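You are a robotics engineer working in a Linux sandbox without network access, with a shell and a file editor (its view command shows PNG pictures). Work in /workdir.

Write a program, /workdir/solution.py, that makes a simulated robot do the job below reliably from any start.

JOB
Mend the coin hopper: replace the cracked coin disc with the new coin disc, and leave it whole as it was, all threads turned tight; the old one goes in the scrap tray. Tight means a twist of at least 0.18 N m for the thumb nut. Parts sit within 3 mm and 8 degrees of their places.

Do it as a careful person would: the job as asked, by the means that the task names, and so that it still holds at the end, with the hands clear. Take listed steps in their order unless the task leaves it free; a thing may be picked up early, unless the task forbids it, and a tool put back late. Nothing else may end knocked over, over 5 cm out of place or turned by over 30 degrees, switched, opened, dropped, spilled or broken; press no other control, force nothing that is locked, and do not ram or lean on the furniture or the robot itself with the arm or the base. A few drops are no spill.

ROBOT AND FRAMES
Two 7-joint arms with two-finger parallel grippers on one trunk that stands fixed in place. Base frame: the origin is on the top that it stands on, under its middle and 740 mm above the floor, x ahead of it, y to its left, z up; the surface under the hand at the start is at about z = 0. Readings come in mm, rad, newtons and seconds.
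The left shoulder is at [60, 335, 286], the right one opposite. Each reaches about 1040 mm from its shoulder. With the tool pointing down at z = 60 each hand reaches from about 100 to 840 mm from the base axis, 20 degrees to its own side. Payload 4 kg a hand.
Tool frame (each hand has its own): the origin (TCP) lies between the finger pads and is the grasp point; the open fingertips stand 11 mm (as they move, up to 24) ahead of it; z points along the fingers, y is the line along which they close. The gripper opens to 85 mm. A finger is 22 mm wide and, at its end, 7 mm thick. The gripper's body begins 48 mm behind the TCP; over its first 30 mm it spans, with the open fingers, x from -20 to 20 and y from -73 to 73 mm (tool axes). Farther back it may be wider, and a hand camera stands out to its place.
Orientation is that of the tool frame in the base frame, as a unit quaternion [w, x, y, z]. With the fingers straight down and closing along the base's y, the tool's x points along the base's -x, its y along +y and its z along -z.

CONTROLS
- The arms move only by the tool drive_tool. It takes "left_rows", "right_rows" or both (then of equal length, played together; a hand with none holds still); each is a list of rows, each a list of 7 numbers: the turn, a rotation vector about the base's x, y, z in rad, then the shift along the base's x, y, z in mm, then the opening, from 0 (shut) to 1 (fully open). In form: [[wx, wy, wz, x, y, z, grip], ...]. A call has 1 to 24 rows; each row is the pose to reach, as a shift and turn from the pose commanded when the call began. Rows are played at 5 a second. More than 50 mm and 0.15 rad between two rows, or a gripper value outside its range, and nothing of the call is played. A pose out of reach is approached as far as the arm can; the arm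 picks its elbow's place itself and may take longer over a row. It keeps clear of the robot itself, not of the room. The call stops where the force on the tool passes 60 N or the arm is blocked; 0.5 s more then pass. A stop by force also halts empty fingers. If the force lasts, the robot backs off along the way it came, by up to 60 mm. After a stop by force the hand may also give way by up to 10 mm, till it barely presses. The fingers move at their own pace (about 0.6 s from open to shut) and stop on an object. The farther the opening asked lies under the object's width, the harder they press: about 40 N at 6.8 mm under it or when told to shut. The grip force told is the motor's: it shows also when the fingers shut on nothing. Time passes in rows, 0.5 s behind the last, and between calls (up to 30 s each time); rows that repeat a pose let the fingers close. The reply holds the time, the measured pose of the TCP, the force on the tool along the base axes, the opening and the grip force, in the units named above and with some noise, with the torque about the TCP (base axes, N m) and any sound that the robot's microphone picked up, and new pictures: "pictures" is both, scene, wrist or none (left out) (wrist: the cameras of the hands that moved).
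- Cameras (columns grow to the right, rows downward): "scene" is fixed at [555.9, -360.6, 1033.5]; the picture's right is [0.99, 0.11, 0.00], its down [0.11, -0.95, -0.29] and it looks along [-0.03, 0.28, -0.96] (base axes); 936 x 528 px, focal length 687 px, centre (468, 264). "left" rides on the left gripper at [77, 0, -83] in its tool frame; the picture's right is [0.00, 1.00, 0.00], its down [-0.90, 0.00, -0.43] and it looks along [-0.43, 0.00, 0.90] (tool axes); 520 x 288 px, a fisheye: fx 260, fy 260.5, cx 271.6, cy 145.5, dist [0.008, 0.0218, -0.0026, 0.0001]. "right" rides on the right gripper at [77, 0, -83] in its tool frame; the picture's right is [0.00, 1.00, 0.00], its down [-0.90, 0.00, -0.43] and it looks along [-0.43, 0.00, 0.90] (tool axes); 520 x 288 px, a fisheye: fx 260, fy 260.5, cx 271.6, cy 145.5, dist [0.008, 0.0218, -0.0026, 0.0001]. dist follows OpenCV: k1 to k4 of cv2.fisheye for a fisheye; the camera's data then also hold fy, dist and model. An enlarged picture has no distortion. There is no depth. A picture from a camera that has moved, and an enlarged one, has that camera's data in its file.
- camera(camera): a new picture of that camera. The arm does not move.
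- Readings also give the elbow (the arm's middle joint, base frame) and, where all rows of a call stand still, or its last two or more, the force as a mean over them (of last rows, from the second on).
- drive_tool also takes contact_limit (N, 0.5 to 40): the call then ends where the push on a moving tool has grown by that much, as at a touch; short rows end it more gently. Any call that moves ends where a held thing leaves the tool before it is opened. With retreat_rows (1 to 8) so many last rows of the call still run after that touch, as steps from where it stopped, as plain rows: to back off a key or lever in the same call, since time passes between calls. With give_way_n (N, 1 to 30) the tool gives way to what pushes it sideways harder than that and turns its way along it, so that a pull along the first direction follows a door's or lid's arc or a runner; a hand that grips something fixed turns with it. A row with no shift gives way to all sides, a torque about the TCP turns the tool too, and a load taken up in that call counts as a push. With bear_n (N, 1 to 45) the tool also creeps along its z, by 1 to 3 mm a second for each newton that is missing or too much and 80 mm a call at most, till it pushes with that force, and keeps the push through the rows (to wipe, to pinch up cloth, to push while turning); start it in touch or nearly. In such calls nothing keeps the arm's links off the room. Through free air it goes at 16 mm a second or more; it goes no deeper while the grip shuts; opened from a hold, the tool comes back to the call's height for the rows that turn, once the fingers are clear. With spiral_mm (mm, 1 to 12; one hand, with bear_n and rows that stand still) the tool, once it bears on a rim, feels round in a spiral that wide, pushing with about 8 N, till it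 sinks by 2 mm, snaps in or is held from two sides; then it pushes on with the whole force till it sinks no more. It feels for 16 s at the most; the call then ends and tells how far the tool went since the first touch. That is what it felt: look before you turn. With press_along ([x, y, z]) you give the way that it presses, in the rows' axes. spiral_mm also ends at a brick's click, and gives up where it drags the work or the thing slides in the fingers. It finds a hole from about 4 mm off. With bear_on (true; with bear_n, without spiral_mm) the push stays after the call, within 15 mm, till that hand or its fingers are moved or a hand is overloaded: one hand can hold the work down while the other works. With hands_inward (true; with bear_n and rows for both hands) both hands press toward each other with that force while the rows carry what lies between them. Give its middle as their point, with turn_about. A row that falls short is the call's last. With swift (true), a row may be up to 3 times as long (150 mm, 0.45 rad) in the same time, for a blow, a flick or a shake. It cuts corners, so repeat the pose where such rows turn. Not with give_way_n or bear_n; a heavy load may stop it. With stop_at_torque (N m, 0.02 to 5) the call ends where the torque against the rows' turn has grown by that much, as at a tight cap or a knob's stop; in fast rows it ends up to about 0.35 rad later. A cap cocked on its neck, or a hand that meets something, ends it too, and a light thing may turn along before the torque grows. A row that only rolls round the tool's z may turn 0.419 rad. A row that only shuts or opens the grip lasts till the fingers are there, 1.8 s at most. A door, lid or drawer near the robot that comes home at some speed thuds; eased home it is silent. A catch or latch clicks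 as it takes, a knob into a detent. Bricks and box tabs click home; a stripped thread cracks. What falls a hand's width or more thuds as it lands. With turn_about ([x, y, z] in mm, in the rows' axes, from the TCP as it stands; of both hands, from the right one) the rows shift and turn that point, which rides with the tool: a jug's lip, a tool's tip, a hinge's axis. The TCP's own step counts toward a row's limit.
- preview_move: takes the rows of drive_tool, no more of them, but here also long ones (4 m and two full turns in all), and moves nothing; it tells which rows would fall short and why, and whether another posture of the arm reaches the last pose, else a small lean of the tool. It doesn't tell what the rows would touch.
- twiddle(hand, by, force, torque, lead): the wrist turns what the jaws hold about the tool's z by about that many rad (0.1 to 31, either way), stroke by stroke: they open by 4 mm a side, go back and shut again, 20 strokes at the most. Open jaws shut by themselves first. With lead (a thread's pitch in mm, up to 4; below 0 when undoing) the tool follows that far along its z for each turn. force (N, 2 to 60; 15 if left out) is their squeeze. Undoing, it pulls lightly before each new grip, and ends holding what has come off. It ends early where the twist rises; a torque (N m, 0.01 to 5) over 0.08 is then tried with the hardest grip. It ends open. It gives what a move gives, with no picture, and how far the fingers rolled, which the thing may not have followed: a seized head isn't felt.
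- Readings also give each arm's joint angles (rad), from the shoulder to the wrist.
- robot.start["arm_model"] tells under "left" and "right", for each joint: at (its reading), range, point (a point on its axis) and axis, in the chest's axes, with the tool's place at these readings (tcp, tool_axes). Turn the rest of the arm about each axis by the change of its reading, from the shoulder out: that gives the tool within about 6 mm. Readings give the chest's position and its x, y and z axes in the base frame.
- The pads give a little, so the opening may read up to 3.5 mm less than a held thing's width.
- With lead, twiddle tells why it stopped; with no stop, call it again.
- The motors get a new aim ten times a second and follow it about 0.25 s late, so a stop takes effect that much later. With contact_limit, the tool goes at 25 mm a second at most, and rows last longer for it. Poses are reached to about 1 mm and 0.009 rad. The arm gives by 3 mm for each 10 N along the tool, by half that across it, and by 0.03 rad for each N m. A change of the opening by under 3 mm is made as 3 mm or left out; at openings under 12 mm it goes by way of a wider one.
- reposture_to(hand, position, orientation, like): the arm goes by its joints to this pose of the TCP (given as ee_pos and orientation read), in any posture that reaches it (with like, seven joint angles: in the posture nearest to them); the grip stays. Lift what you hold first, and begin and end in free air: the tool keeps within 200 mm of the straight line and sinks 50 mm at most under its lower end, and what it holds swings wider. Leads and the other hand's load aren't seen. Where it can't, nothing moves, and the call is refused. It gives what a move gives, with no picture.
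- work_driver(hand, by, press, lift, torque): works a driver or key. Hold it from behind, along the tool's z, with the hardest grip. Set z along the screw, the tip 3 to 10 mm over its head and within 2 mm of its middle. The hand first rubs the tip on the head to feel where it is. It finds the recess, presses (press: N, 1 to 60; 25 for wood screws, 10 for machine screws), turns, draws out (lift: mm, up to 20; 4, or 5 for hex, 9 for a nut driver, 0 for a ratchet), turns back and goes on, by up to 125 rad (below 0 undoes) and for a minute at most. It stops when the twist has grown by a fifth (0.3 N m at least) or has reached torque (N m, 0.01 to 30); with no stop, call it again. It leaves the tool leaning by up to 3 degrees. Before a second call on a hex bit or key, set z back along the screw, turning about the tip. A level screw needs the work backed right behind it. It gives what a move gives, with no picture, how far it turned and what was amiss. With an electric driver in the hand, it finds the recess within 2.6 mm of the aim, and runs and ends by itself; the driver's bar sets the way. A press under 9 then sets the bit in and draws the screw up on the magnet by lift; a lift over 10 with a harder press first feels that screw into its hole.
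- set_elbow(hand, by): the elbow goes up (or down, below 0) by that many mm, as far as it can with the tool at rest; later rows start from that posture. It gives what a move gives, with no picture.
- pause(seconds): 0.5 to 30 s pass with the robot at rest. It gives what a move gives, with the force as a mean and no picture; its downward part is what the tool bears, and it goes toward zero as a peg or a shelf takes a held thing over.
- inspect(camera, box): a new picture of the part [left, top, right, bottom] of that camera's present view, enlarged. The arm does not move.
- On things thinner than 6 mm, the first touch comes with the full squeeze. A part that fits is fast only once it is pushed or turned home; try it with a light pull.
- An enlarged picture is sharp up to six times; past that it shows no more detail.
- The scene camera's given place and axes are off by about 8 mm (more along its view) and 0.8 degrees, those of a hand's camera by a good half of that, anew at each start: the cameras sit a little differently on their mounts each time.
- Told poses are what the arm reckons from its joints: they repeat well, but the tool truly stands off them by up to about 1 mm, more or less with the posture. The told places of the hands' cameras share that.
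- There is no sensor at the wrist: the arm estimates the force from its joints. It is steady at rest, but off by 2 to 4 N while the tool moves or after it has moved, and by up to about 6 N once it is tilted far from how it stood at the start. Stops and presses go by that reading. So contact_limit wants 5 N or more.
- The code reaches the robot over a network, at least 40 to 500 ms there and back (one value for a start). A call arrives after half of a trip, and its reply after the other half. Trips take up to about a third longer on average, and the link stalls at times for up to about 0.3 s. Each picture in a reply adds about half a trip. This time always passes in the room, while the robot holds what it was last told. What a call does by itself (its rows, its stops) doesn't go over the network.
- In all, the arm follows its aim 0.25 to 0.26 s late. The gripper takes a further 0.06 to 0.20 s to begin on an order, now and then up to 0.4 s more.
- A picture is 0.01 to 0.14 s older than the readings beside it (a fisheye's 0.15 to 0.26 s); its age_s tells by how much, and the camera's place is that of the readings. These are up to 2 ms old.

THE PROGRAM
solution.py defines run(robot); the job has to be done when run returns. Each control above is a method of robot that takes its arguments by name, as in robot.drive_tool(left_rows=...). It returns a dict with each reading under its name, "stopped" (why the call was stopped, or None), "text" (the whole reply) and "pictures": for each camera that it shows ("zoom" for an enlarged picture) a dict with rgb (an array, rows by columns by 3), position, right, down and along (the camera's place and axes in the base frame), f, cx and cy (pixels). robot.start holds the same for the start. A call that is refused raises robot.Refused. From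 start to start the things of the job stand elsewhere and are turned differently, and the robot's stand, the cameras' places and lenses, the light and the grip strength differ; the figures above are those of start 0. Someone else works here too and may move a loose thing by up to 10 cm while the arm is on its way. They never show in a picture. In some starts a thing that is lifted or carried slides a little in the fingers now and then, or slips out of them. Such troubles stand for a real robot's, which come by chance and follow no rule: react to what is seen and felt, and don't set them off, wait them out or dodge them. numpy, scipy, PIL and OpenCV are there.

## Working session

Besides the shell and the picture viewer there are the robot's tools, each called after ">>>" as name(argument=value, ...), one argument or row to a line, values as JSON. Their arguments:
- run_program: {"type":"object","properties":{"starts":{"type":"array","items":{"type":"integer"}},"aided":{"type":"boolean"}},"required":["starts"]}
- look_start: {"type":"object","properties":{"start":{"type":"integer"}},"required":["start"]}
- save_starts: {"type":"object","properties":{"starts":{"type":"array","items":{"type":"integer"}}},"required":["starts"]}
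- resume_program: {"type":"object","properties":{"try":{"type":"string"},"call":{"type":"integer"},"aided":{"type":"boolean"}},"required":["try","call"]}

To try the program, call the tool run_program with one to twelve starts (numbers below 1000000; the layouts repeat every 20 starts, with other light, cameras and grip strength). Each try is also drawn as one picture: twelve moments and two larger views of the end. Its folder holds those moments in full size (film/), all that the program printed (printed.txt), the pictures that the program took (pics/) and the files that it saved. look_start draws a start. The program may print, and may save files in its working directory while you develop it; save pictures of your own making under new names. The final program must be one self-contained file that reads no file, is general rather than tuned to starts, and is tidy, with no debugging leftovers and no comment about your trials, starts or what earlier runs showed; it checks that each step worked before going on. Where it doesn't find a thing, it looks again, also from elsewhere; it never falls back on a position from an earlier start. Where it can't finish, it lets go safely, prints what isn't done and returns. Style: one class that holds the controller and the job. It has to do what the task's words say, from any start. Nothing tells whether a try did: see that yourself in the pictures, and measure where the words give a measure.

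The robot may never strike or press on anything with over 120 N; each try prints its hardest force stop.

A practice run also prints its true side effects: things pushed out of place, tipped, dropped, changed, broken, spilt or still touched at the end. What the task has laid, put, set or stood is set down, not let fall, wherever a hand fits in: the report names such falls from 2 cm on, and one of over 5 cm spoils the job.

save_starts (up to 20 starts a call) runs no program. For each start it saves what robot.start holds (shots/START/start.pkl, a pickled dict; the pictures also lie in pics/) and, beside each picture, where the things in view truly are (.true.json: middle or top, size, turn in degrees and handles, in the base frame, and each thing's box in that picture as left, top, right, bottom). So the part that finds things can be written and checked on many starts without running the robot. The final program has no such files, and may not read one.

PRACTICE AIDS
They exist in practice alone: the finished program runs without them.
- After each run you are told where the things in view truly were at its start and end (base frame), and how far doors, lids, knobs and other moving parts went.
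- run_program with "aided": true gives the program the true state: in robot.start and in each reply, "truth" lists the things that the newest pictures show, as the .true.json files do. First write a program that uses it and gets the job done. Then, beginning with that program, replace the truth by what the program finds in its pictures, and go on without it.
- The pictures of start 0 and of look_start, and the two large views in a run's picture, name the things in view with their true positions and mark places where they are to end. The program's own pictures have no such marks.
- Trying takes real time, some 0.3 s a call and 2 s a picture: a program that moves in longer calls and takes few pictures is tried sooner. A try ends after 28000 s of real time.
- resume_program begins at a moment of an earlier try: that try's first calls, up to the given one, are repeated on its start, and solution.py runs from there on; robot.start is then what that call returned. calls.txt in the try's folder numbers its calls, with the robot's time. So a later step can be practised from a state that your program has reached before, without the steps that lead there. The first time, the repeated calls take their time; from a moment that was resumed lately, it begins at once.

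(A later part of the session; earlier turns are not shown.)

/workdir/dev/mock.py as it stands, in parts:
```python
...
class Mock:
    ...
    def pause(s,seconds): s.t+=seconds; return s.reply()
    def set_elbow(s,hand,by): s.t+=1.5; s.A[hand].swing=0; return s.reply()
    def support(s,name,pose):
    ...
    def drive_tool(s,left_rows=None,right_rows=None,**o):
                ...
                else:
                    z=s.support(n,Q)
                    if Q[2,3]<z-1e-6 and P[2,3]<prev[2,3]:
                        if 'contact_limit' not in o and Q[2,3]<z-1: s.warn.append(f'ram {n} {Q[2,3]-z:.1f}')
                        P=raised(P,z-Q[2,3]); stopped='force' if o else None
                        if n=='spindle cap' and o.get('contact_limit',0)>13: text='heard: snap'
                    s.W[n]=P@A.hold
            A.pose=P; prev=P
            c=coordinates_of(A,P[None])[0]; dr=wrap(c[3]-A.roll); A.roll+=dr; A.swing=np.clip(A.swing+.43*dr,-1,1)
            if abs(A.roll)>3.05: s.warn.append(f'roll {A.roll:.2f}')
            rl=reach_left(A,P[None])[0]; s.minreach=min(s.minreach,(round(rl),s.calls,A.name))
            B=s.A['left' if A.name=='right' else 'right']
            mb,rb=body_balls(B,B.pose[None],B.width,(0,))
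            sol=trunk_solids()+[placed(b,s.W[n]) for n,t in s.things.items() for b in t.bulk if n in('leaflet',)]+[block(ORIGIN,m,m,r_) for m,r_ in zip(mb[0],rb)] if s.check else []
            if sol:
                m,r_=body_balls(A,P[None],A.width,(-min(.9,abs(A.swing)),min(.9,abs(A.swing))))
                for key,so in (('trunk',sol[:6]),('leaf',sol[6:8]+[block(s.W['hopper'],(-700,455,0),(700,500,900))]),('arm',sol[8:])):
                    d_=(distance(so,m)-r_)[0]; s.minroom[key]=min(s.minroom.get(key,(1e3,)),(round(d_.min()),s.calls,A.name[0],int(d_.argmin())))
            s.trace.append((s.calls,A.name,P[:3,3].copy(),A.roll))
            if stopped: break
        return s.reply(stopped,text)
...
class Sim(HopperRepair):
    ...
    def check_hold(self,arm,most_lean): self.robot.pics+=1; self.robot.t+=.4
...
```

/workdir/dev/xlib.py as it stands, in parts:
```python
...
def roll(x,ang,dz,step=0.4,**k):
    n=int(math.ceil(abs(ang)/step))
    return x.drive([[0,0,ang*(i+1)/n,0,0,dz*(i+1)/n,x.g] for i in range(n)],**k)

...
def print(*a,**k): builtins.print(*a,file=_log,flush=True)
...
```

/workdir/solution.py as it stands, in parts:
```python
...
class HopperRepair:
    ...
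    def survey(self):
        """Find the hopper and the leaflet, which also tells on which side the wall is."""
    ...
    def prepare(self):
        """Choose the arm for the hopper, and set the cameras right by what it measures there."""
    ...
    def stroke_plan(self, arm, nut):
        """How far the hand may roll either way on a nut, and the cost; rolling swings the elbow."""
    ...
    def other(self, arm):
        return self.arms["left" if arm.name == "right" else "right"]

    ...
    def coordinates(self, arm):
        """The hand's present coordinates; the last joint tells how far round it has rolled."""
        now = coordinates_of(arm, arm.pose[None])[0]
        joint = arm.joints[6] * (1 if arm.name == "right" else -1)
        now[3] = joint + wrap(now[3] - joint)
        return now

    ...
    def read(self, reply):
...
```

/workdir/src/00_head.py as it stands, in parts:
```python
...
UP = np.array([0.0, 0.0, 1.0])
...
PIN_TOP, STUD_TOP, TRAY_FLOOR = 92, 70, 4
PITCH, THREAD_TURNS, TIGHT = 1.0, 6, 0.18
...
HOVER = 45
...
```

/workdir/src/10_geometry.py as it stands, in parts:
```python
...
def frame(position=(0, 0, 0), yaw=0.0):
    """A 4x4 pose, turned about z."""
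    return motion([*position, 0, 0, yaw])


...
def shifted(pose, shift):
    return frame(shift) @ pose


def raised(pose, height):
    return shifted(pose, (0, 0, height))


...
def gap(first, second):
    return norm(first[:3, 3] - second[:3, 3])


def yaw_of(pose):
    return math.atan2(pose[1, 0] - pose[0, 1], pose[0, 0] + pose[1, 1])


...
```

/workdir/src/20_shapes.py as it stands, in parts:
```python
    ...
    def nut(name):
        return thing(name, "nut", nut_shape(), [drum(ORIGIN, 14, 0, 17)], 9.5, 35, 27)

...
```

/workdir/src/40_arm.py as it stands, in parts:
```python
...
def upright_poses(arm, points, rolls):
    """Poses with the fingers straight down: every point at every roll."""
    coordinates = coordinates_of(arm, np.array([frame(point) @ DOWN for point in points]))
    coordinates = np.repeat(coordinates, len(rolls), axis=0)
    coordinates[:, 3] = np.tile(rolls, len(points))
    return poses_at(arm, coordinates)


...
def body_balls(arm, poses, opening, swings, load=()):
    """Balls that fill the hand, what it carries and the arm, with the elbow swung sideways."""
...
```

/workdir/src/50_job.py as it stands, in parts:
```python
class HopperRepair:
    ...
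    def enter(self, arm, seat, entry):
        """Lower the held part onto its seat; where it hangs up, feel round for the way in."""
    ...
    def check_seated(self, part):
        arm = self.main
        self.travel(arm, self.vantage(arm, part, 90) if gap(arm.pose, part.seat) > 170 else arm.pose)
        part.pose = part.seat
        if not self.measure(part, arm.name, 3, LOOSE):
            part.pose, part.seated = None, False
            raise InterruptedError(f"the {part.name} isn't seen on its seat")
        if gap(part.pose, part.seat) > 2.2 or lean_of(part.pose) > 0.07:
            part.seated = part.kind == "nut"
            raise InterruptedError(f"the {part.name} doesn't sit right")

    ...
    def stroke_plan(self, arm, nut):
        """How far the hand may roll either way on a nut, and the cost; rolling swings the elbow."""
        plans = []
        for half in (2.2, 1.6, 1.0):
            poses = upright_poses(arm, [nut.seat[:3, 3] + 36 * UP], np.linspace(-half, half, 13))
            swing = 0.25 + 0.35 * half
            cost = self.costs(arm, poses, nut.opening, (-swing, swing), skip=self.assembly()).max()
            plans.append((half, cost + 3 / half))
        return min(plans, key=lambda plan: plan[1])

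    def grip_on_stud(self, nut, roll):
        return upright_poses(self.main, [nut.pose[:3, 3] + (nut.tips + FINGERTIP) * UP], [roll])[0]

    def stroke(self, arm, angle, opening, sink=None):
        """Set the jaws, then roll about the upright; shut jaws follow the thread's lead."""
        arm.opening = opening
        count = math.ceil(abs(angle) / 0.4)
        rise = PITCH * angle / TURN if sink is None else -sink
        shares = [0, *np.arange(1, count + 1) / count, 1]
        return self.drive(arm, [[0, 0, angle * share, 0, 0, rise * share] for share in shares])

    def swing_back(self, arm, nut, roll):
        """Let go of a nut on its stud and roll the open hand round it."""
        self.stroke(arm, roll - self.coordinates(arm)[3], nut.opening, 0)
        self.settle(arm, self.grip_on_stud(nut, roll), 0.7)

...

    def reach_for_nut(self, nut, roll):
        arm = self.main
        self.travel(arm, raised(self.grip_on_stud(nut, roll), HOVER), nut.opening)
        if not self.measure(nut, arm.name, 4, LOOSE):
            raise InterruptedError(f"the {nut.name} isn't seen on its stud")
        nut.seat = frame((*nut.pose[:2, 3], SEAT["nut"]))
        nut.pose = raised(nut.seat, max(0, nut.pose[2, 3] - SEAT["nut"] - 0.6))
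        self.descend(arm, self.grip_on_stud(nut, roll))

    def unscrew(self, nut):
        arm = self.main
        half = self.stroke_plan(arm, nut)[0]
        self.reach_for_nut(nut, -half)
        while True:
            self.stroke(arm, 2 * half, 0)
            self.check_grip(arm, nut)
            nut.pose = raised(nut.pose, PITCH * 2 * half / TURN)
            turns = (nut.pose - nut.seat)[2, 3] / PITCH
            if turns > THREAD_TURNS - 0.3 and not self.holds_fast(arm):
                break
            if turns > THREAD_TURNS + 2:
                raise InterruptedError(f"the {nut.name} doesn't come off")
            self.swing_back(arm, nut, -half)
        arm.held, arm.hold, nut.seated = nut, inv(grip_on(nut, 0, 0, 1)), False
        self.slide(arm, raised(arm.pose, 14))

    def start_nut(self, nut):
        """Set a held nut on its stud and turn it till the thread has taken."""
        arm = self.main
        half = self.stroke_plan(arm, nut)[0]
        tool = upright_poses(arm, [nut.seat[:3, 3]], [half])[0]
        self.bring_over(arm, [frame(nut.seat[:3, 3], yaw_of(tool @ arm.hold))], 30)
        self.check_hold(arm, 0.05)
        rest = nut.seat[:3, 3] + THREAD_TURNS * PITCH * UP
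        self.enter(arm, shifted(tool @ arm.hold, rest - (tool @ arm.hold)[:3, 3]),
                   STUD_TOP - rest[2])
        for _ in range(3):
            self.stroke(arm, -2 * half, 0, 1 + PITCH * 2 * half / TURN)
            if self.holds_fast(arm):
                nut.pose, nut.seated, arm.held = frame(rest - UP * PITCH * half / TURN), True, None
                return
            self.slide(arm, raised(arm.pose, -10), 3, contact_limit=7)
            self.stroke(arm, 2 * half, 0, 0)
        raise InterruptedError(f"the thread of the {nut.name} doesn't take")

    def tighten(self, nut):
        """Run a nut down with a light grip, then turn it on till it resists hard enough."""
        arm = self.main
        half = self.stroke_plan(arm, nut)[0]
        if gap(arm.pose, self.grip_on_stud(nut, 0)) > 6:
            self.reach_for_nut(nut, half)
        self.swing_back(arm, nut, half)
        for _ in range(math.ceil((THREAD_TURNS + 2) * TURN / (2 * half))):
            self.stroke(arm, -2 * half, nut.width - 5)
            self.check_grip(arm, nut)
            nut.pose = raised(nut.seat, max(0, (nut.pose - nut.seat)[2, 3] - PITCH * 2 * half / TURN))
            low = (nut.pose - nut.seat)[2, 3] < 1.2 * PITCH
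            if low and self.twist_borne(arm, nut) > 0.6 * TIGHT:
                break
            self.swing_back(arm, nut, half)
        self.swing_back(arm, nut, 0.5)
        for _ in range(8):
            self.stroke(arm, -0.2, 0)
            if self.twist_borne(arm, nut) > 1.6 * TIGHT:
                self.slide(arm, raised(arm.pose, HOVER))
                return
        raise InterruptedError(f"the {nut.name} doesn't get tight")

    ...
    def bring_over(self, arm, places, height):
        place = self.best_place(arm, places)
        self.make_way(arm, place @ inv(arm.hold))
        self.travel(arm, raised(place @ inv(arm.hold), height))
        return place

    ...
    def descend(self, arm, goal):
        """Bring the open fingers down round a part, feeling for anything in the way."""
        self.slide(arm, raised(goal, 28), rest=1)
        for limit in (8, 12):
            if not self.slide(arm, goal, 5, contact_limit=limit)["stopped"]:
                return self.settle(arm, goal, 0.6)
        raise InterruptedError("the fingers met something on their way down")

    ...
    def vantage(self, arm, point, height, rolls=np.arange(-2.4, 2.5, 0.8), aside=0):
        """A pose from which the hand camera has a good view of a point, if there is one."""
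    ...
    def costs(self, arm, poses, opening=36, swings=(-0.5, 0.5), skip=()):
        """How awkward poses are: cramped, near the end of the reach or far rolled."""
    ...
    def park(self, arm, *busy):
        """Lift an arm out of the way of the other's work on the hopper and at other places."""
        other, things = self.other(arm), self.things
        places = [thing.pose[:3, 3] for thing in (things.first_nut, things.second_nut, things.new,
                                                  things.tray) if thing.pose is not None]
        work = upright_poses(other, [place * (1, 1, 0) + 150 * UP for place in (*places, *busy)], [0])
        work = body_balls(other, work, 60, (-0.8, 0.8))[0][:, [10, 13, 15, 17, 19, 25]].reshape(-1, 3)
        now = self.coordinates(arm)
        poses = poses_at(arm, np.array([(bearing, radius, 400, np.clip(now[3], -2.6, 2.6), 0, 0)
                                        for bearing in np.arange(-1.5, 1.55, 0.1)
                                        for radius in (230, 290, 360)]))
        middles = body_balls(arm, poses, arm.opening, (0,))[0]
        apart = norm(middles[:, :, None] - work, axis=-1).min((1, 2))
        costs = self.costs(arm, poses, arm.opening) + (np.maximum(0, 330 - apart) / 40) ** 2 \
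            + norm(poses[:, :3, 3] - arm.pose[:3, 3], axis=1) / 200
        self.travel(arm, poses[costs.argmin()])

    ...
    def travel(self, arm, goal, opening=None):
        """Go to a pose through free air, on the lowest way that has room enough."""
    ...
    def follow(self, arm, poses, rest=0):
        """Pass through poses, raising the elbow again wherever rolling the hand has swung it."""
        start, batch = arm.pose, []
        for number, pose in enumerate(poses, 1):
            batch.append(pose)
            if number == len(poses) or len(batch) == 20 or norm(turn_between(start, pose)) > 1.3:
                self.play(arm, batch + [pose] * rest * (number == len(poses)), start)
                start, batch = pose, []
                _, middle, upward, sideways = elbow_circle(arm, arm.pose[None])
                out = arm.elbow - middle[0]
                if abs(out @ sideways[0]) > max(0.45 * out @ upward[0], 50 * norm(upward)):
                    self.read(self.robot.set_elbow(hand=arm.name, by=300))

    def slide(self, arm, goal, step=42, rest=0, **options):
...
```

```bash
cd /workdir && cat runs/013_start0/solution.py | sed -n '/^def run/,$p'; cat runs/013_start0/log.txt | cut -c1-200 | head -70; cat > /tmp/p.py <<'EOF'
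__name__='x'
exec(open('/workdir/dev/mock.py').read())
for n in range(20):
    R=Mock(n); J=Sim(R); J.survey(); J.prepare(); o=J.other(J.main)
    print(n,J.main.name,'parked',o.pose[:3,3],J.coordinates(o)[:4],o.elbow,[J.stroke_plan(J.main,t) for t in (J.things.first_nut,J.things.second_nut)])
EOF
python3 /tmp/p.py
```

```text
def run(robot):
    l=X(robot,'left'); l.go([*l.p[:2],390]); l.go([340,290,390]); rep(l,'left')
    x=X(robot); x.go([*x.p[:2],250]); rep(x,'start')
    for d in (480,280,700):
        P=[60+d*math.cos(0.15),-335+d*math.sin(0.15),120]
        goto(x,P,0); rep(x,'goto'); up(x); rep(x,'up')
        for ang in (1.0,0.8,0.6,0.4,-2.8,-1.0,-0.8,-0.6,-0.4,5.6,-5.6,5.6,-2.8):
            roll(x,ang,0); rep(x,'roll %.1f'%ang)
        up(x); rep(x,'up')
        for ang in (2.1,-4.2,4.2,-4.2,4.2,-2.1):
            roll(x,ang,0); rep(x,'roll %.1f'%ang)
    for rho in (0,1.5,2.5,-2.5):
        goto(x,[500,-250,150],rho); rep(x,'goto rho %.1f'%rho); up(x); rep(x,'up')
        goto(x,[400,-20,150],rho); rep(x,' a'); x.rel([0,0,-20]); rep(x,' dn'); x.rel([0,0,60]); rep(x,' up'); goto(x,[350,-380,150],rho); rep(x,' b'); goto(x,[700,-200,150],rho); rep(x,' c')
    r=robot.preview_move(right_rows=[[0,0,0,-650,200,0,1]]); print({k:v for k,v in r.items() if k!='pictures'})
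    r=robot.preview_move(right_rows=[[0,0,0,-360,490,240,1]]); print({k:v for k,v in r.items() if k!='pictures'})
    r=robot.preview_move(right_rows=[[0,0,0,-50,0,0,1]]); print({k:v for k,v in r.items() if k!='pictures'})
left t 3.0 [341.1 289.8 390.2] sw 2 [-0.2  -0.07 -0.31  1.65 -0.02  1.55  3.04] 
start t 3.8 [ 427.4 -170.8  249.9] sw 19 [-0.17  0.38 -0.79  1.7   0.29  1.18  2.44] 
goto t 8.9 [ 534.8 -262.9  120. ] sw -1 [ 0.17  0.6   0.04  1.67 -0.03  0.87  0.04] 
up t 9.8 [ 534.7 -263.1  120.5] sw -1 [ 0.16  0.6   0.04  1.67 -0.03  0.87  0.04] 
roll 1.0 t 11.1 [ 534.3 -264.   120.6] sw 27 [-0.29  0.72 -0.7   1.65  0.54  0.97  0.56] 
roll 0.8 t 12.3 [ 534.7 -263.5  120.6] sw 55 [-0.51  0.98 -1.24  1.65  0.98  1.25  1.02] 
roll 0.6 t 13.5 [ 534.3 -263.7  120.8] sw 71 [-0.55  1.16 -1.47  1.64  1.15  1.45  1.51] 
roll 0.4 t 14.5 [ 534.4 -263.5  120.3] sw 77 [-0.55  1.22 -1.55  1.64  1.22  1.52  1.87] 
roll -2.8 t 17.4 [ 534.7 -263.   120.3] sw -13 [ 0.4   0.62  0.4   1.68 -0.29  0.9   0.27] 
roll -1.0 t 18.7 [ 534.4 -263.1  120.3] sw -45 [ 0.79  0.85  1.13  1.7  -0.84  1.16 -0.27] 
roll -0.8 t 20.0 [ 534.2 -263.1  119.9] sw -74 [ 0.88  1.16  1.58  1.7  -1.16  1.53 -0.84] 
roll -0.6 t 21.3 [ 534.3 -262.7  120.2] sw -82 [ 0.89  1.23  1.67  1.7  -1.22  1.62 -1.41] 
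roll -0.4 t 22.3 [ 534.4 -263.3  119.9] sw -86 [ 0.88  1.29  1.74  1.7  -1.26  1.69 -1.79] 
roll 5.6 t 27.2 [ 534.8 -263.1  120.4] sw 54 [-0.5   0.97 -1.21  1.64  0.96  1.23  2.04] 
roll -5.6 t 33.0 [ 533.1 -263.4  120.5] sw -56 [ 0.84  0.95  1.31  1.7  -0.96  1.28 -1.97] 
roll 5.6 t 38.2 [ 534.2 -263.2  120.2] sw 54 [-0.5   0.97 -1.22  1.65  0.96  1.23  2.03] 
roll -2.8 t 41.5 [ 534.3 -263.5  119.8] sw -30 [ 0.65  0.72  0.82  1.69 -0.6   1.    0.54] 
up t 43.1 [ 534.5 -263.6  119.9] sw -15 [ 0.43  0.63  0.45  1.68 -0.32  0.9   0.3 ] 
roll 2.1 t 46.0 [ 533.4 -262.4  120.2] sw 49 [-0.48  0.92 -1.13  1.65  0.89  1.18  1.37] 
roll -4.2 t 49.8 [ 534.3 -261.4  121.1] sw -50 [ 0.82  0.89  1.21  1.7  -0.89  1.22 -1.33] 
roll 4.2 t 53.5 [ 534.9 -263.2  120. ] sw 51 [-0.48  0.94 -1.16  1.64  0.92  1.2   1.36] 
roll -4.2 t 58.1 [ 534.2 -263.7  120.1] sw -51 [ 0.82  0.91  1.23  1.7  -0.91  1.23 -1.31] 
roll 4.2 t 62.0 [ 534.5 -264.1  120.3] sw 54 [-0.51  0.97 -1.22  1.65  0.96  1.23  1.33] 
roll -2.1 t 64.1 [ 534.6 -263.7  120.2] sw -10 [ 0.34  0.61  0.32  1.68 -0.24  0.89  0.22] 
goto t 65.8 [ 336.  -293.5  119.8] sw -5 [ 0.4   0.26  0.33  2.32 -0.15  0.58  0.19] 
up t 66.8 [ 336.  -293.5  119.8] sw -5 [ 0.4   0.26  0.33  2.32 -0.15  0.58  0.19] 
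roll 1.0 t 68.1 [ 336.5 -293.9  120.2] sw 7 [-0.2   0.28 -0.39  2.3   0.2   0.58  0.81] 
roll 0.8 t 69.3 [ 337.  -293.3  119.8] sw 23 [-0.64  0.44 -0.98  2.28  0.58  0.69  1.18] 
roll 0.6 t 70.4 [ 336.5 -293.2  120.3] sw 32 [-0.75  0.55 -1.19  2.28  0.75  0.78  1.6 ] 
roll 0.4 t 71.3 [ 336.8 -293.3  119.7] sw 49 [-0.82  0.75 -1.43  2.28  0.94  0.99  1.76] 
roll -2.8 t 73.9 [ 336.4 -293.5  120.3] sw -10 [ 0.61  0.28  0.59  2.32 -0.27  0.61  0.34] 
roll -1.0 t 75.2 [ 336.3 -292.6  120.5] sw -34 [ 1.1   0.52  1.34  2.34 -0.73  0.82 -0.1 ] 
roll -0.8 t 76.5 [ 337.  -293.3  120.4] sw -53 [ 1.17  0.76  1.61  2.33 -0.9   1.06 -0.64] 
roll -0.6 t 77.6 [ 337.  -293.   120.1] sw -64 [ 1.15  0.91  1.73  2.33 -0.97  1.24 -1.12] 
roll -0.4 t 78.6 [ 336.3 -293.2  120. ] sw -83 [ 1.1   1.15  1.92  2.33 -1.03  1.51 -1.35] 
roll 5.6 t 83.2 [ 337.  -293.3  120.1] sw 48 [-0.82  0.75 -1.42  2.28  0.94  0.98  1.76] 
roll -5.6 t 87.9 [ 336.8 -292.6  120.2] sw -42 [ 1.15  0.63  1.47  2.33 -0.81  0.92 -1.79] 
roll 5.6 t 92.6 [ 337.  -293.   120.1] sw 55 [-0.82  0.84 -1.51  2.28  1.    1.08  1.67] 
roll -2.8 t 95.2 [ 336.8 -292.6  120.5] sw -7 [ 0.52  0.27  0.47  2.32 -0.21  0.59  0.26] 
up t 96.2 [ 336.7 -292.8  120.6] sw -7 [ 0.52  0.27  0.47  2.32 -0.21  0.59  0.26] 
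roll 2.1 t 98.4 [ 336.7 -293.4  120.1] sw 28 [-0.7   0.5  -1.1   2.28  0.68  0.74  1.37] 
roll -4.2 t 102.1 [ 337.  -292.8  120.4] sw -42 [ 1.15  0.62  1.47  2.33 -0.82  0.92 -1.07] 
roll 4.2 t 105.7 [ 337.3 -293.   119.9] sw 47 [-0.81  0.73 -1.41  2.28  0.93  0.97  1.07] 
roll -4.2 t 109.4 [ 336.6 -293.1  120.2] sw -15 [ 0.79  0.32  0.83  2.33 -0.4   0.64 -1.62] 
roll 4.2 t 113.4 [ 336.4 -293.   119.6] sw 47 [-0.81  0.74 -1.41  2.28  0.93  0.97  1.06] 
roll -2.1 t 115.4 [ 336.3 -292.9  119.8] sw -1 [ 0.21  0.26  0.1   2.31 -0.05  0.58  0.07] 
goto t 118.4 [ 752.  -231.1  119.2] sw -2 [ 0.16  1.16  0.09  0.48 -0.09  1.5   0.04] 
up t 119.4 [ 752.  -231.1  120.1] sw -2 [ 0.16  1.16  0.09  0.49 -0.09  1.5   0.04] 
roll 1.0 t 120.9 [ 752.  -230.9  120.3] sw 32 [ 0.04  1.2  -0.55  0.48  0.5   1.52  0.89] 
roll 0.8 t 122.5 [ 752.3 -231.3  120.4] sw 38 [ 0.02  1.22 -0.66  0.48  0.61  1.54  1.65] 
roll 0.6 t 123.7 [ 752.1 -231.4  119.8] sw 43 [ 0.    1.23 -0.76  0.48  0.7   1.55  2.23] 
roll 0.4 t 125.5 [ 751.9 -230.7  119.9] sw 58 [-0.02  1.28 -1.01  0.46  0.94  1.61  2.59] 
roll -2.8 t 128.6 [ 752.2 -229.3  119.9] sw -42 [ 0.3   1.2   0.8   0.51 -0.73  1.57  0.21] 
roll -1.0 t 130.3 [ 751.7 -230.3  120.1] sw -48 [ 0.33  1.21  0.92  0.53 -0.84  1.58 -0.77] 
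roll -0.8 t 131.7 [ 752.2 -230.2  119.9] sw -54 [ 0.34  1.23  1.02  0.51 -0.93  1.62 -1.56] 
roll -0.6 t 133.0 [ 752.3 -229.3  119.3] sw -59 [ 0.35  1.25  1.11  0.52 -1.02  1.64 -2.15] 
roll -0.4 t 134.0 [ 752.4 -229.7  119.4] sw -63 [ 0.36  1.26  1.17  0.52 -1.08  1.65 -2.53] 
roll 5.6 t 140.0 [ 752.3 -230.5  120. ] sw 52 [-0.01  1.25 -0.91  0.47  0.85  1.58  2.61] 
roll -5.6 t 146.1 [ 752.1 -230.5  120.1] sw -53 [ 0.34  1.23  1.    0.52 -0.92  1.61 -2.56] 
roll 5.6 t 152.2 [ 752.2 -230.4  120.3] sw 59 [-0.02  1.28 -1.03  0.46  0.97  1.61  2.59] 
roll -2.8 t 155.3 [ 752.4 -229.4  119.9] sw -41 [ 0.3   1.2   0.79  0.51 -0.72  1.57  0.21] 
up t 157.0 [ 752.5 -230.   119.9] sw -21 [ 0.23  1.17  0.43  0.5  -0.4   1.52  0.13] 
roll 2.1 t 159.5 [ 752.6 -230.1  120.2] sw 39 [ 0.01  1.22 -0.68  0.48  0.63  1.53  1.95] 
roll -4.2 t 164.2 [ 752.3 -229.7  119.4] sw -38 [ 0.3   1.19  0.75  0.51 -0.69  1.56 -1.91] 
roll 4.2 t 168.9 [ 752.4 -230.7  119.8] sw 35 [ 0.03  1.21 -0.6   0.47  0.56  1.53  1.97] 
roll -4.2 t 173.6 [ 752.6 -230.2  120.1] sw -40 [ 0.3   1.2   0.79  0.51 -0.72  1.57 -1.9 ] 
roll 4.2 t 178.3 [ 752.1 -229.8  119.7] sw 42 [ 0.01  1.23 -0.74  0.47  0.69  1.55  1.93] 
roll -2.1 t 180.9 [ 752.4 -229.7  119.6] sw -33 [ 0.28  1.19  0.66  0.51 -0.6   1.55  0.17] 
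goto rho 0.0 t 183.0 [ 498.3 -250.   150.6] sw -22 [ 0.67  0.57  0.73  1.77 -0.45  0.97  0.44] 
up t 184.6 [ 499.9 -250.   150.5] sw -11 [ 0.45  0.51  0.39  1.75 -0.24  0.92  0.24] 
0 right parked [ 80.51  45.73 400.  ] [ -1.5 290.  400.   -2.6] [ 50.15 358.23 706.24] [(1.6, np.float64(2.515)), (1.6, np.float64(2.515))]
1 left parked [ 412.82 -406.52  400.  ] [ -0.2 360.  400.    2.6] [ 102.73 -357.51  704.22] [(1.6, np.float64(2.515)), (1.6, np.float64(2.515))]
2 right parked [ 80.51  45.73 400.  ] [ -1.5 290.  400.   -2.6] [ 72.65 359.6  706.09] [(1.6, np.float64(2.515)), (1.6, np.float64(2.515))]
3 left parked [ 80.51 -45.73 400.  ] [  1.5 290.  400.    2.6] [  72.54 -359.6   706.09] [(1.6, np.float64(2.515)), (1.6, np.float64(4.834444985592045))]
4 left parked [ 412.82 -406.52  400.  ] [ -0.2 360.  400.    2.6] [ 104.66 -346.53  704.47] [(1.6, np.float64(2.515)), (1.6, np.float64(2.515))]
5 right parked [ 80.51  45.73 400.  ] [ -1.5 290.  400.   -2.6] [ 74.09 359.64 706.04] [(1.6, np.float64(2.515)), (1.6, np.float64(2.515))]
6 right parked [ 85.47 694.1  400.  ] [  1.5 360.  400.   -2.6] [ 47.42 382.47 704.13] [(1.0, np.float64(3.25)), (1.6, np.float64(3.1635953861597246))]
7 left parked [  85.47 -694.1   400.  ] [ -1.5 360.  400.   -2.6] [  84.41 -380.16  703.86] [(1.0, np.float64(3.25)), (1.0, np.float64(3.25))]
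8 right parked [ 80.51  45.73 400.  ] [ -1.5 290.  400.   -2.6] [ 62.5  359.19 706.3 ] [(1.6, np.float64(2.515)), (1.6, np.float64(2.515))]
9 right parked [191.54 593.45 400.  ] [  1.1 290.  400.    2.6] [ 45.98 315.25 706.3 ] [(1.6, np.float64(2.515)), (1.6, np.float64(2.515))]
10 right parked [ 80.51  45.73 400.  ] [ -1.5 290.  400.   -2.6] [ 84.8  359.67 705.54] [(1.6, np.float64(2.515)), (1.6, np.float64(2.515))]
11 left parked [ 249.83 -464.87  400.  ] [ -0.6 230.  400.    2.6] [ -10.92 -290.29  698.57] [(1.6, np.float64(2.515)), (1.6, np.float64(2.515))]
12 right parked [ 80.51  45.73 400.  ] [ -1.5 290.  400.   -2.6] [ 84.03 359.68 705.59] [(1.6, np.float64(2.515)), (1.6, np.float64(2.515))]
13 left parked [ 262.04 -543.03  400.  ] [ -0.8 290.  400.    2.6] [  27.12 -334.74  705.71] [(1.0, np.float64(3.25)), (1.0, np.float64(3.25))]
14 right parked [ 80.51  45.73 400.  ] [ -1.5 290.  400.   -2.6] [ 60.4  359.06 706.31] [(1.6, np.float64(2.515)), (1.6, np.float64(2.515))]
15 right parked [310.81 593.25 400.  ] [  0.8 360.  400.    2.6] [ 89.91 370.16 704.46] [(1.6, np.float64(2.515)), (1.6, np.float64(2.5150000000000006))]
16 left parked [ 412.82 -406.52  400.  ] [ -0.2 360.  400.    2.6] [ 104.35 -348.13  704.45] [(1.6, np.float64(2.515)), (1.6, np.float64(2.515))]
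17 right parked [ 80.51  45.73 400.  ] [ -1.5  290.   400.    -2.48] [ 64.01 359.27 706.28] [(1.6, np.float64(2.515)), (1.6, np.float64(2.515))]
18 left parked [ 344.22 -392.61  400.  ] [ -0.2 290.  400.    2.6] [  32.85 -352.25  705.77] [(1.6, np.float64(2.515)), (1.6, np.float64(2.5149999999999997))]
19 right parked [281.8  521.82 400.  ] [  0.7 290.  400.    2.6] [ 41.23 320.06 706.32] [(1.0, np.float64(3.25)), (1.6, np.float64(3.1635953861597246))]
```

```bash
cd /workdir && python3 - <<'EOF'
s=open('src/50_job.py').read()
def rep(a,b,n=1):
    global s
    assert s.count(a)==n,(a,s.count(a))
    s=s.replace(a,b)
rep('''        work = body_balls(other, work, 60, (-0.8, 0.8))[0][:, [10, 13, 15, 17, 19, 25]].reshape(-1, 3)
''','''        work = body_balls(other, work, 60, (-0.9, 0.9))[0].reshape(-1, 3)
''')
rep('''        costs = self.costs(arm, poses, arm.opening) + (np.maximum(0, 330 - apart) / 40) ** 2 \\
            + norm(poses[:, :3, 3] - arm.pose[:3, 3], axis=1) / 200
''','''        costs = self.costs(arm, poses, arm.opening, (-0.25, 0.25)) \\
            + (np.maximum(0, 300 - apart) / 40) ** 2 \\
            + norm(poses[:, :3, 3] - arm.pose[:3, 3], axis=1) / 200
''')
rep("for half in (2.2, 1.6, 1.0):","for half in (1.6, 1.0):")
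rep('''    def reach_for_nut(self, nut, roll):
        arm = self.main
        self.travel(arm, raised(self.grip_on_stud(nut, roll), HOVER), nut.opening)
''','''    def reach_for_nut(self, nut):
        """Bring the open fingers round a nut on its stud, with the hand midway in its roll."""
        arm = self.main
        self.travel(arm, raised(self.grip_on_stud(nut, 0), HOVER), nut.opening)
        self.raise_elbow(arm)
''')
rep("self.descend(arm, self.grip_on_stud(nut, roll))","self.descend(arm, self.grip_on_stud(nut, 0))")
rep('''        self.reach_for_nut(nut, -half)
        while True:
            self.stroke(arm, 2 * half, 0)
''','''        self.reach_for_nut(nut)
        while True:
            self.swing_back(arm, nut, -half)
            self.stroke(arm, 2 * half, 0)
''')
rep('''doesn't come off")
            self.swing_back(arm, nut, -half)
''','''doesn't come off")
''')
rep('''        tool = upright_poses(arm, [nut.seat[:3, 3]], [half])[0]
        self.bring_over(arm, [frame(nut.seat[:3, 3], yaw_of(tool @ arm.hold))], 30)
        self.check_hold(arm, 0.05)
        rest = nut.seat[:3, 3] + THREAD_TURNS * PITCH * UP
        self.enter(arm, shifted(tool @ arm.hold, rest - (tool @ arm.hold)[:3, 3]),
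                   STUD_TOP - rest[2])
''','''        rest = nut.seat[:3, 3] + THREAD_TURNS * PITCH * UP
        tool = upright_poses(arm, [rest], [0])[0]
        self.bring_over(arm, [frame(rest, yaw_of(tool @ arm.hold))], 24)
        self.raise_elbow(arm)
        self.stroke(arm, half, 0, 0)
        self.check_hold(arm, 0.05)
        self.enter(arm, frame(rest, yaw_of(arm.pose @ arm.hold)), STUD_TOP - rest[2])
''')
rep("self.reach_for_nut(nut, half)","self.reach_for_nut(nut)")
rep('''                    self.read(self.robot.set_elbow(hand=arm.name, by=300))
''','''                    self.raise_elbow(arm)

    def raise_elbow(self, arm):
        self.read(self.robot.set_elbow(hand=arm.name, by=300))
''')
rep('''        self.travel(arm, self.vantage(arm, part, 90) if gap(arm.pose, part.seat) > 170 else arm.pose)
''','''        if gap(arm.pose, part.seat) > 170:
            self.travel(arm, self.vantage(arm, part.seat[:3, 3], 110))
''')
open('src/50_job.py','w').write(s)
s=open('dev/mock.py').read()
rep("A.swing=np.clip(A.swing+.43*dr,-1,1)","A.swing=np.clip(A.swing+.5*dr,-1.35,1.35)")
rep("s.A[hand].swing=0;","s.A[hand].swing=np.clip(s.A[hand].swing*.5,-.25,.25);")
rep("(-min(.9,abs(A.swing)),min(.9,abs(A.swing)))","(-abs(A.swing),abs(A.swing))")
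open('dev/mock.py','w').write(s)
EOF
cat > dev/mockall.sh <<'EOF'
cd /workdir; B=${B:-0}
(timeout 570 python3 dev/mock.py $(seq $B $((B+9))) "$@" > /tmp/a.txt &  timeout 570 python3 dev/mock.py $(seq $((B+10)) $((B+19))) "$@" > /tmp/b.txt; wait); cat /tmp/a.txt /tmp/b.txt | grep -v "is mended" | uniq | cut -c1-240
EOF
chmod +x dev/mockall.sh; dev/mockall.sh
```

```text
== 0 main right t 621 calls 309 pics 47 cpu 5 room {'trunk': (132, 100, 'r', 7), 'leaf': (46, 140, 'r', 7), 'arm': (52, 140, 'r', 17)} reach (19, 151, 'right') []
      down right cracked coin disc [750.  97.] 22
== 1 main left t 604 calls 300 pics 47 cpu 5 room {'trunk': (63, 124, 'l', 12), 'leaf': (43, 299, 'l', 18), 'arm': (87, 87, 'l', 17)} reach (21, 0, 'right') []
      down left cracked coin disc [717. -40.] 12
== 2 main right t 614 calls 302 pics 47 cpu 5 room {'trunk': (45, 85, 'r', 10), 'leaf': (51, 185, 'l', 18), 'arm': (51, 8, 'r', 16)} reach (17, 98, 'right') []
      down right cracked coin disc [772.  38.] 22
== 3 main left t 630 calls 311 pics 48 cpu 6 room {'trunk': (100, 0, 'r', 8), 'leaf': (57, 167, 'r', 29), 'arm': (-58, 148, 'l', 26)} reach (8, 50, 'left') []
      down left cracked coin disc [255.  64.] 0
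== 4 main left t 613 calls 302 pics 48 cpu 6 room {'trunk': (71, 54, 'l', 24), 'leaf': (43, 301, 'l', 18), 'arm': (89, 48, 'l', 17)} reach (22, 0, 'right') []
      down left cracked coin disc [675.  91.] 0
== 5 main right t 637 calls 314 pics 47 cpu 5 room {'trunk': (71, 102, 'r', 7), 'leaf': (45, 85, 'r', 10), 'arm': (30, 141, 'r', 17)} reach (17, 141, 'right') ['view scrap tray 0.41']
      down right cracked coin disc [828. 148.] 40
== 6 main right t 710 calls 361 pics 47 cpu 7 room {'trunk': (23, 7, 'r', 18), 'leaf': (16, 150, 'r', 10), 'arm': (87, 358, 'r', 9)} reach (-16, 0, 'left') ['roll -3.11', 'roll -3.08']
      down right cracked coin disc [ 343. -235.] 0
== 7 main left t 727 calls 386 pics 47 cpu 6 room {'trunk': (-9, 184, 'l', 24), 'leaf': (22, 198, 'l', 10), 'arm': (99, 190, 'l', 17)} reach (8, 177, 'left') []
      down left cracked coin disc [ 338. -316.] 0
== 8 main right t 624 calls 308 pics 47 cpu 6 room {'trunk': (45, 86, 'r', 10), 'leaf': (30, 105, 'r', 10), 'arm': (51, 9, 'r', 16)} reach (9, 1, 'right') []
      down right cracked coin disc [ 563. -200.] 0
== 9 main right t 624 calls 303 pics 47 cpu 5 room {'trunk': (31, 146, 'r', 12), 'leaf': (18, 155, 'r', 6), 'arm': (117, 300, 'r', 9)} reach (4, 300, 'right') []
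      down right cracked coin disc [ 298. -181.] 0
== 10 main right t 631 calls 315 pics 47 cpu 5 room {'trunk': (87, 105, 'r', 7), 'leaf': (44, 0, 'l', 18), 'arm': (38, 102, 'r', 17)} reach (16, 1, 'right') []
      down right cracked coin disc [640.  24.] 0
== 11 main left t 611 calls 301 pics 47 cpu 5 room {'trunk': (71, 54, 'l', 24), 'leaf': (42, 300, 'l', 18), 'arm': (142, 87, 'l', 17)} reach (20, 0, 'right') []
      down left cracked coin disc [781. -17.] 22
== 12 main right t 632 calls 313 pics 47 cpu 5 room {'trunk': (83, 128, 'l', 5), 'leaf': (27, 128, 'l', 18), 'arm': (38, 102, 'r', 17)} reach (17, 1, 'right') []
      down right cracked coin disc [708. -85.] 0
== 13 main left t 709 calls 380 pics 47 cpu 6 room {'trunk': (27, 184, 'l', 10), 'leaf': (20, 2, 'l', 0), 'arm': (102, 184, 'l', 17)} reach (-14, 0, 'right') ['roll 3.09', 'roll 3.06']
      down left cracked coin disc [  16. -165.] 22
== 14 main right t 616 calls 303 pics 47 cpu 5 room {'trunk': (45, 85, 'r', 10), 'leaf': (56, 101, 'r', 10), 'arm': (43, 98, 'r', 17)} reach (17, 130, 'right') []
      down right cracked coin disc [625.  32.] 0
== 15 main right t 655 calls 327 pics 47 cpu 6 room {'trunk': (23, 86, 'r', 10), 'leaf': (26, 140, 'r', 4), 'arm': (67, 103, 'r', 17)} reach (2, 135, 'right') []
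      down right cracked coin disc [  79. -120.] 12
== 16 main left t 612 calls 303 pics 47 cpu 5 room {'trunk': (46, 109, 'l', 6), 'leaf': (39, 302, 'l', 18), 'arm': (87, 87, 'l', 17)} reach (9, 0, 'right') []
      down left cracked coin disc [754.  32.] 12
== 17 main right t 623 calls 310 pics 47 cpu 5 room {'trunk': (63, 131, 'r', 12), 'leaf': (59, 0, 'l', 23), 'arm': (47, 128, 'r', 17)} reach (10, 141, 'right') []
      down right cracked coin disc [763. -21.] 12
== 18 main left t 641 calls 318 pics 50 cpu 6 room {'trunk': (35, 155, 'l', 6), 'leaf': (36, 107, 'l', 18), 'arm': (100, 162, 'l', 17)} reach (16, 262, 'left') []
      down left cracked coin disc [667. 102.] 0
      down left new coin disc [ 200. -260.] 22
== 19 main right t 691 calls 352 pics 50 cpu 6 room {'trunk': (16, 160, 'r', 13), 'leaf': (30, 164, 'r', 7), 'arm': (84, 348, 'r', 9)} reach (4, 348, 'right') []
Trouble: there is no clear way for the arm.
      down right cracked coin disc [ 217. -186.] 12
      down right new coin disc [ 560. -210.] 12
```

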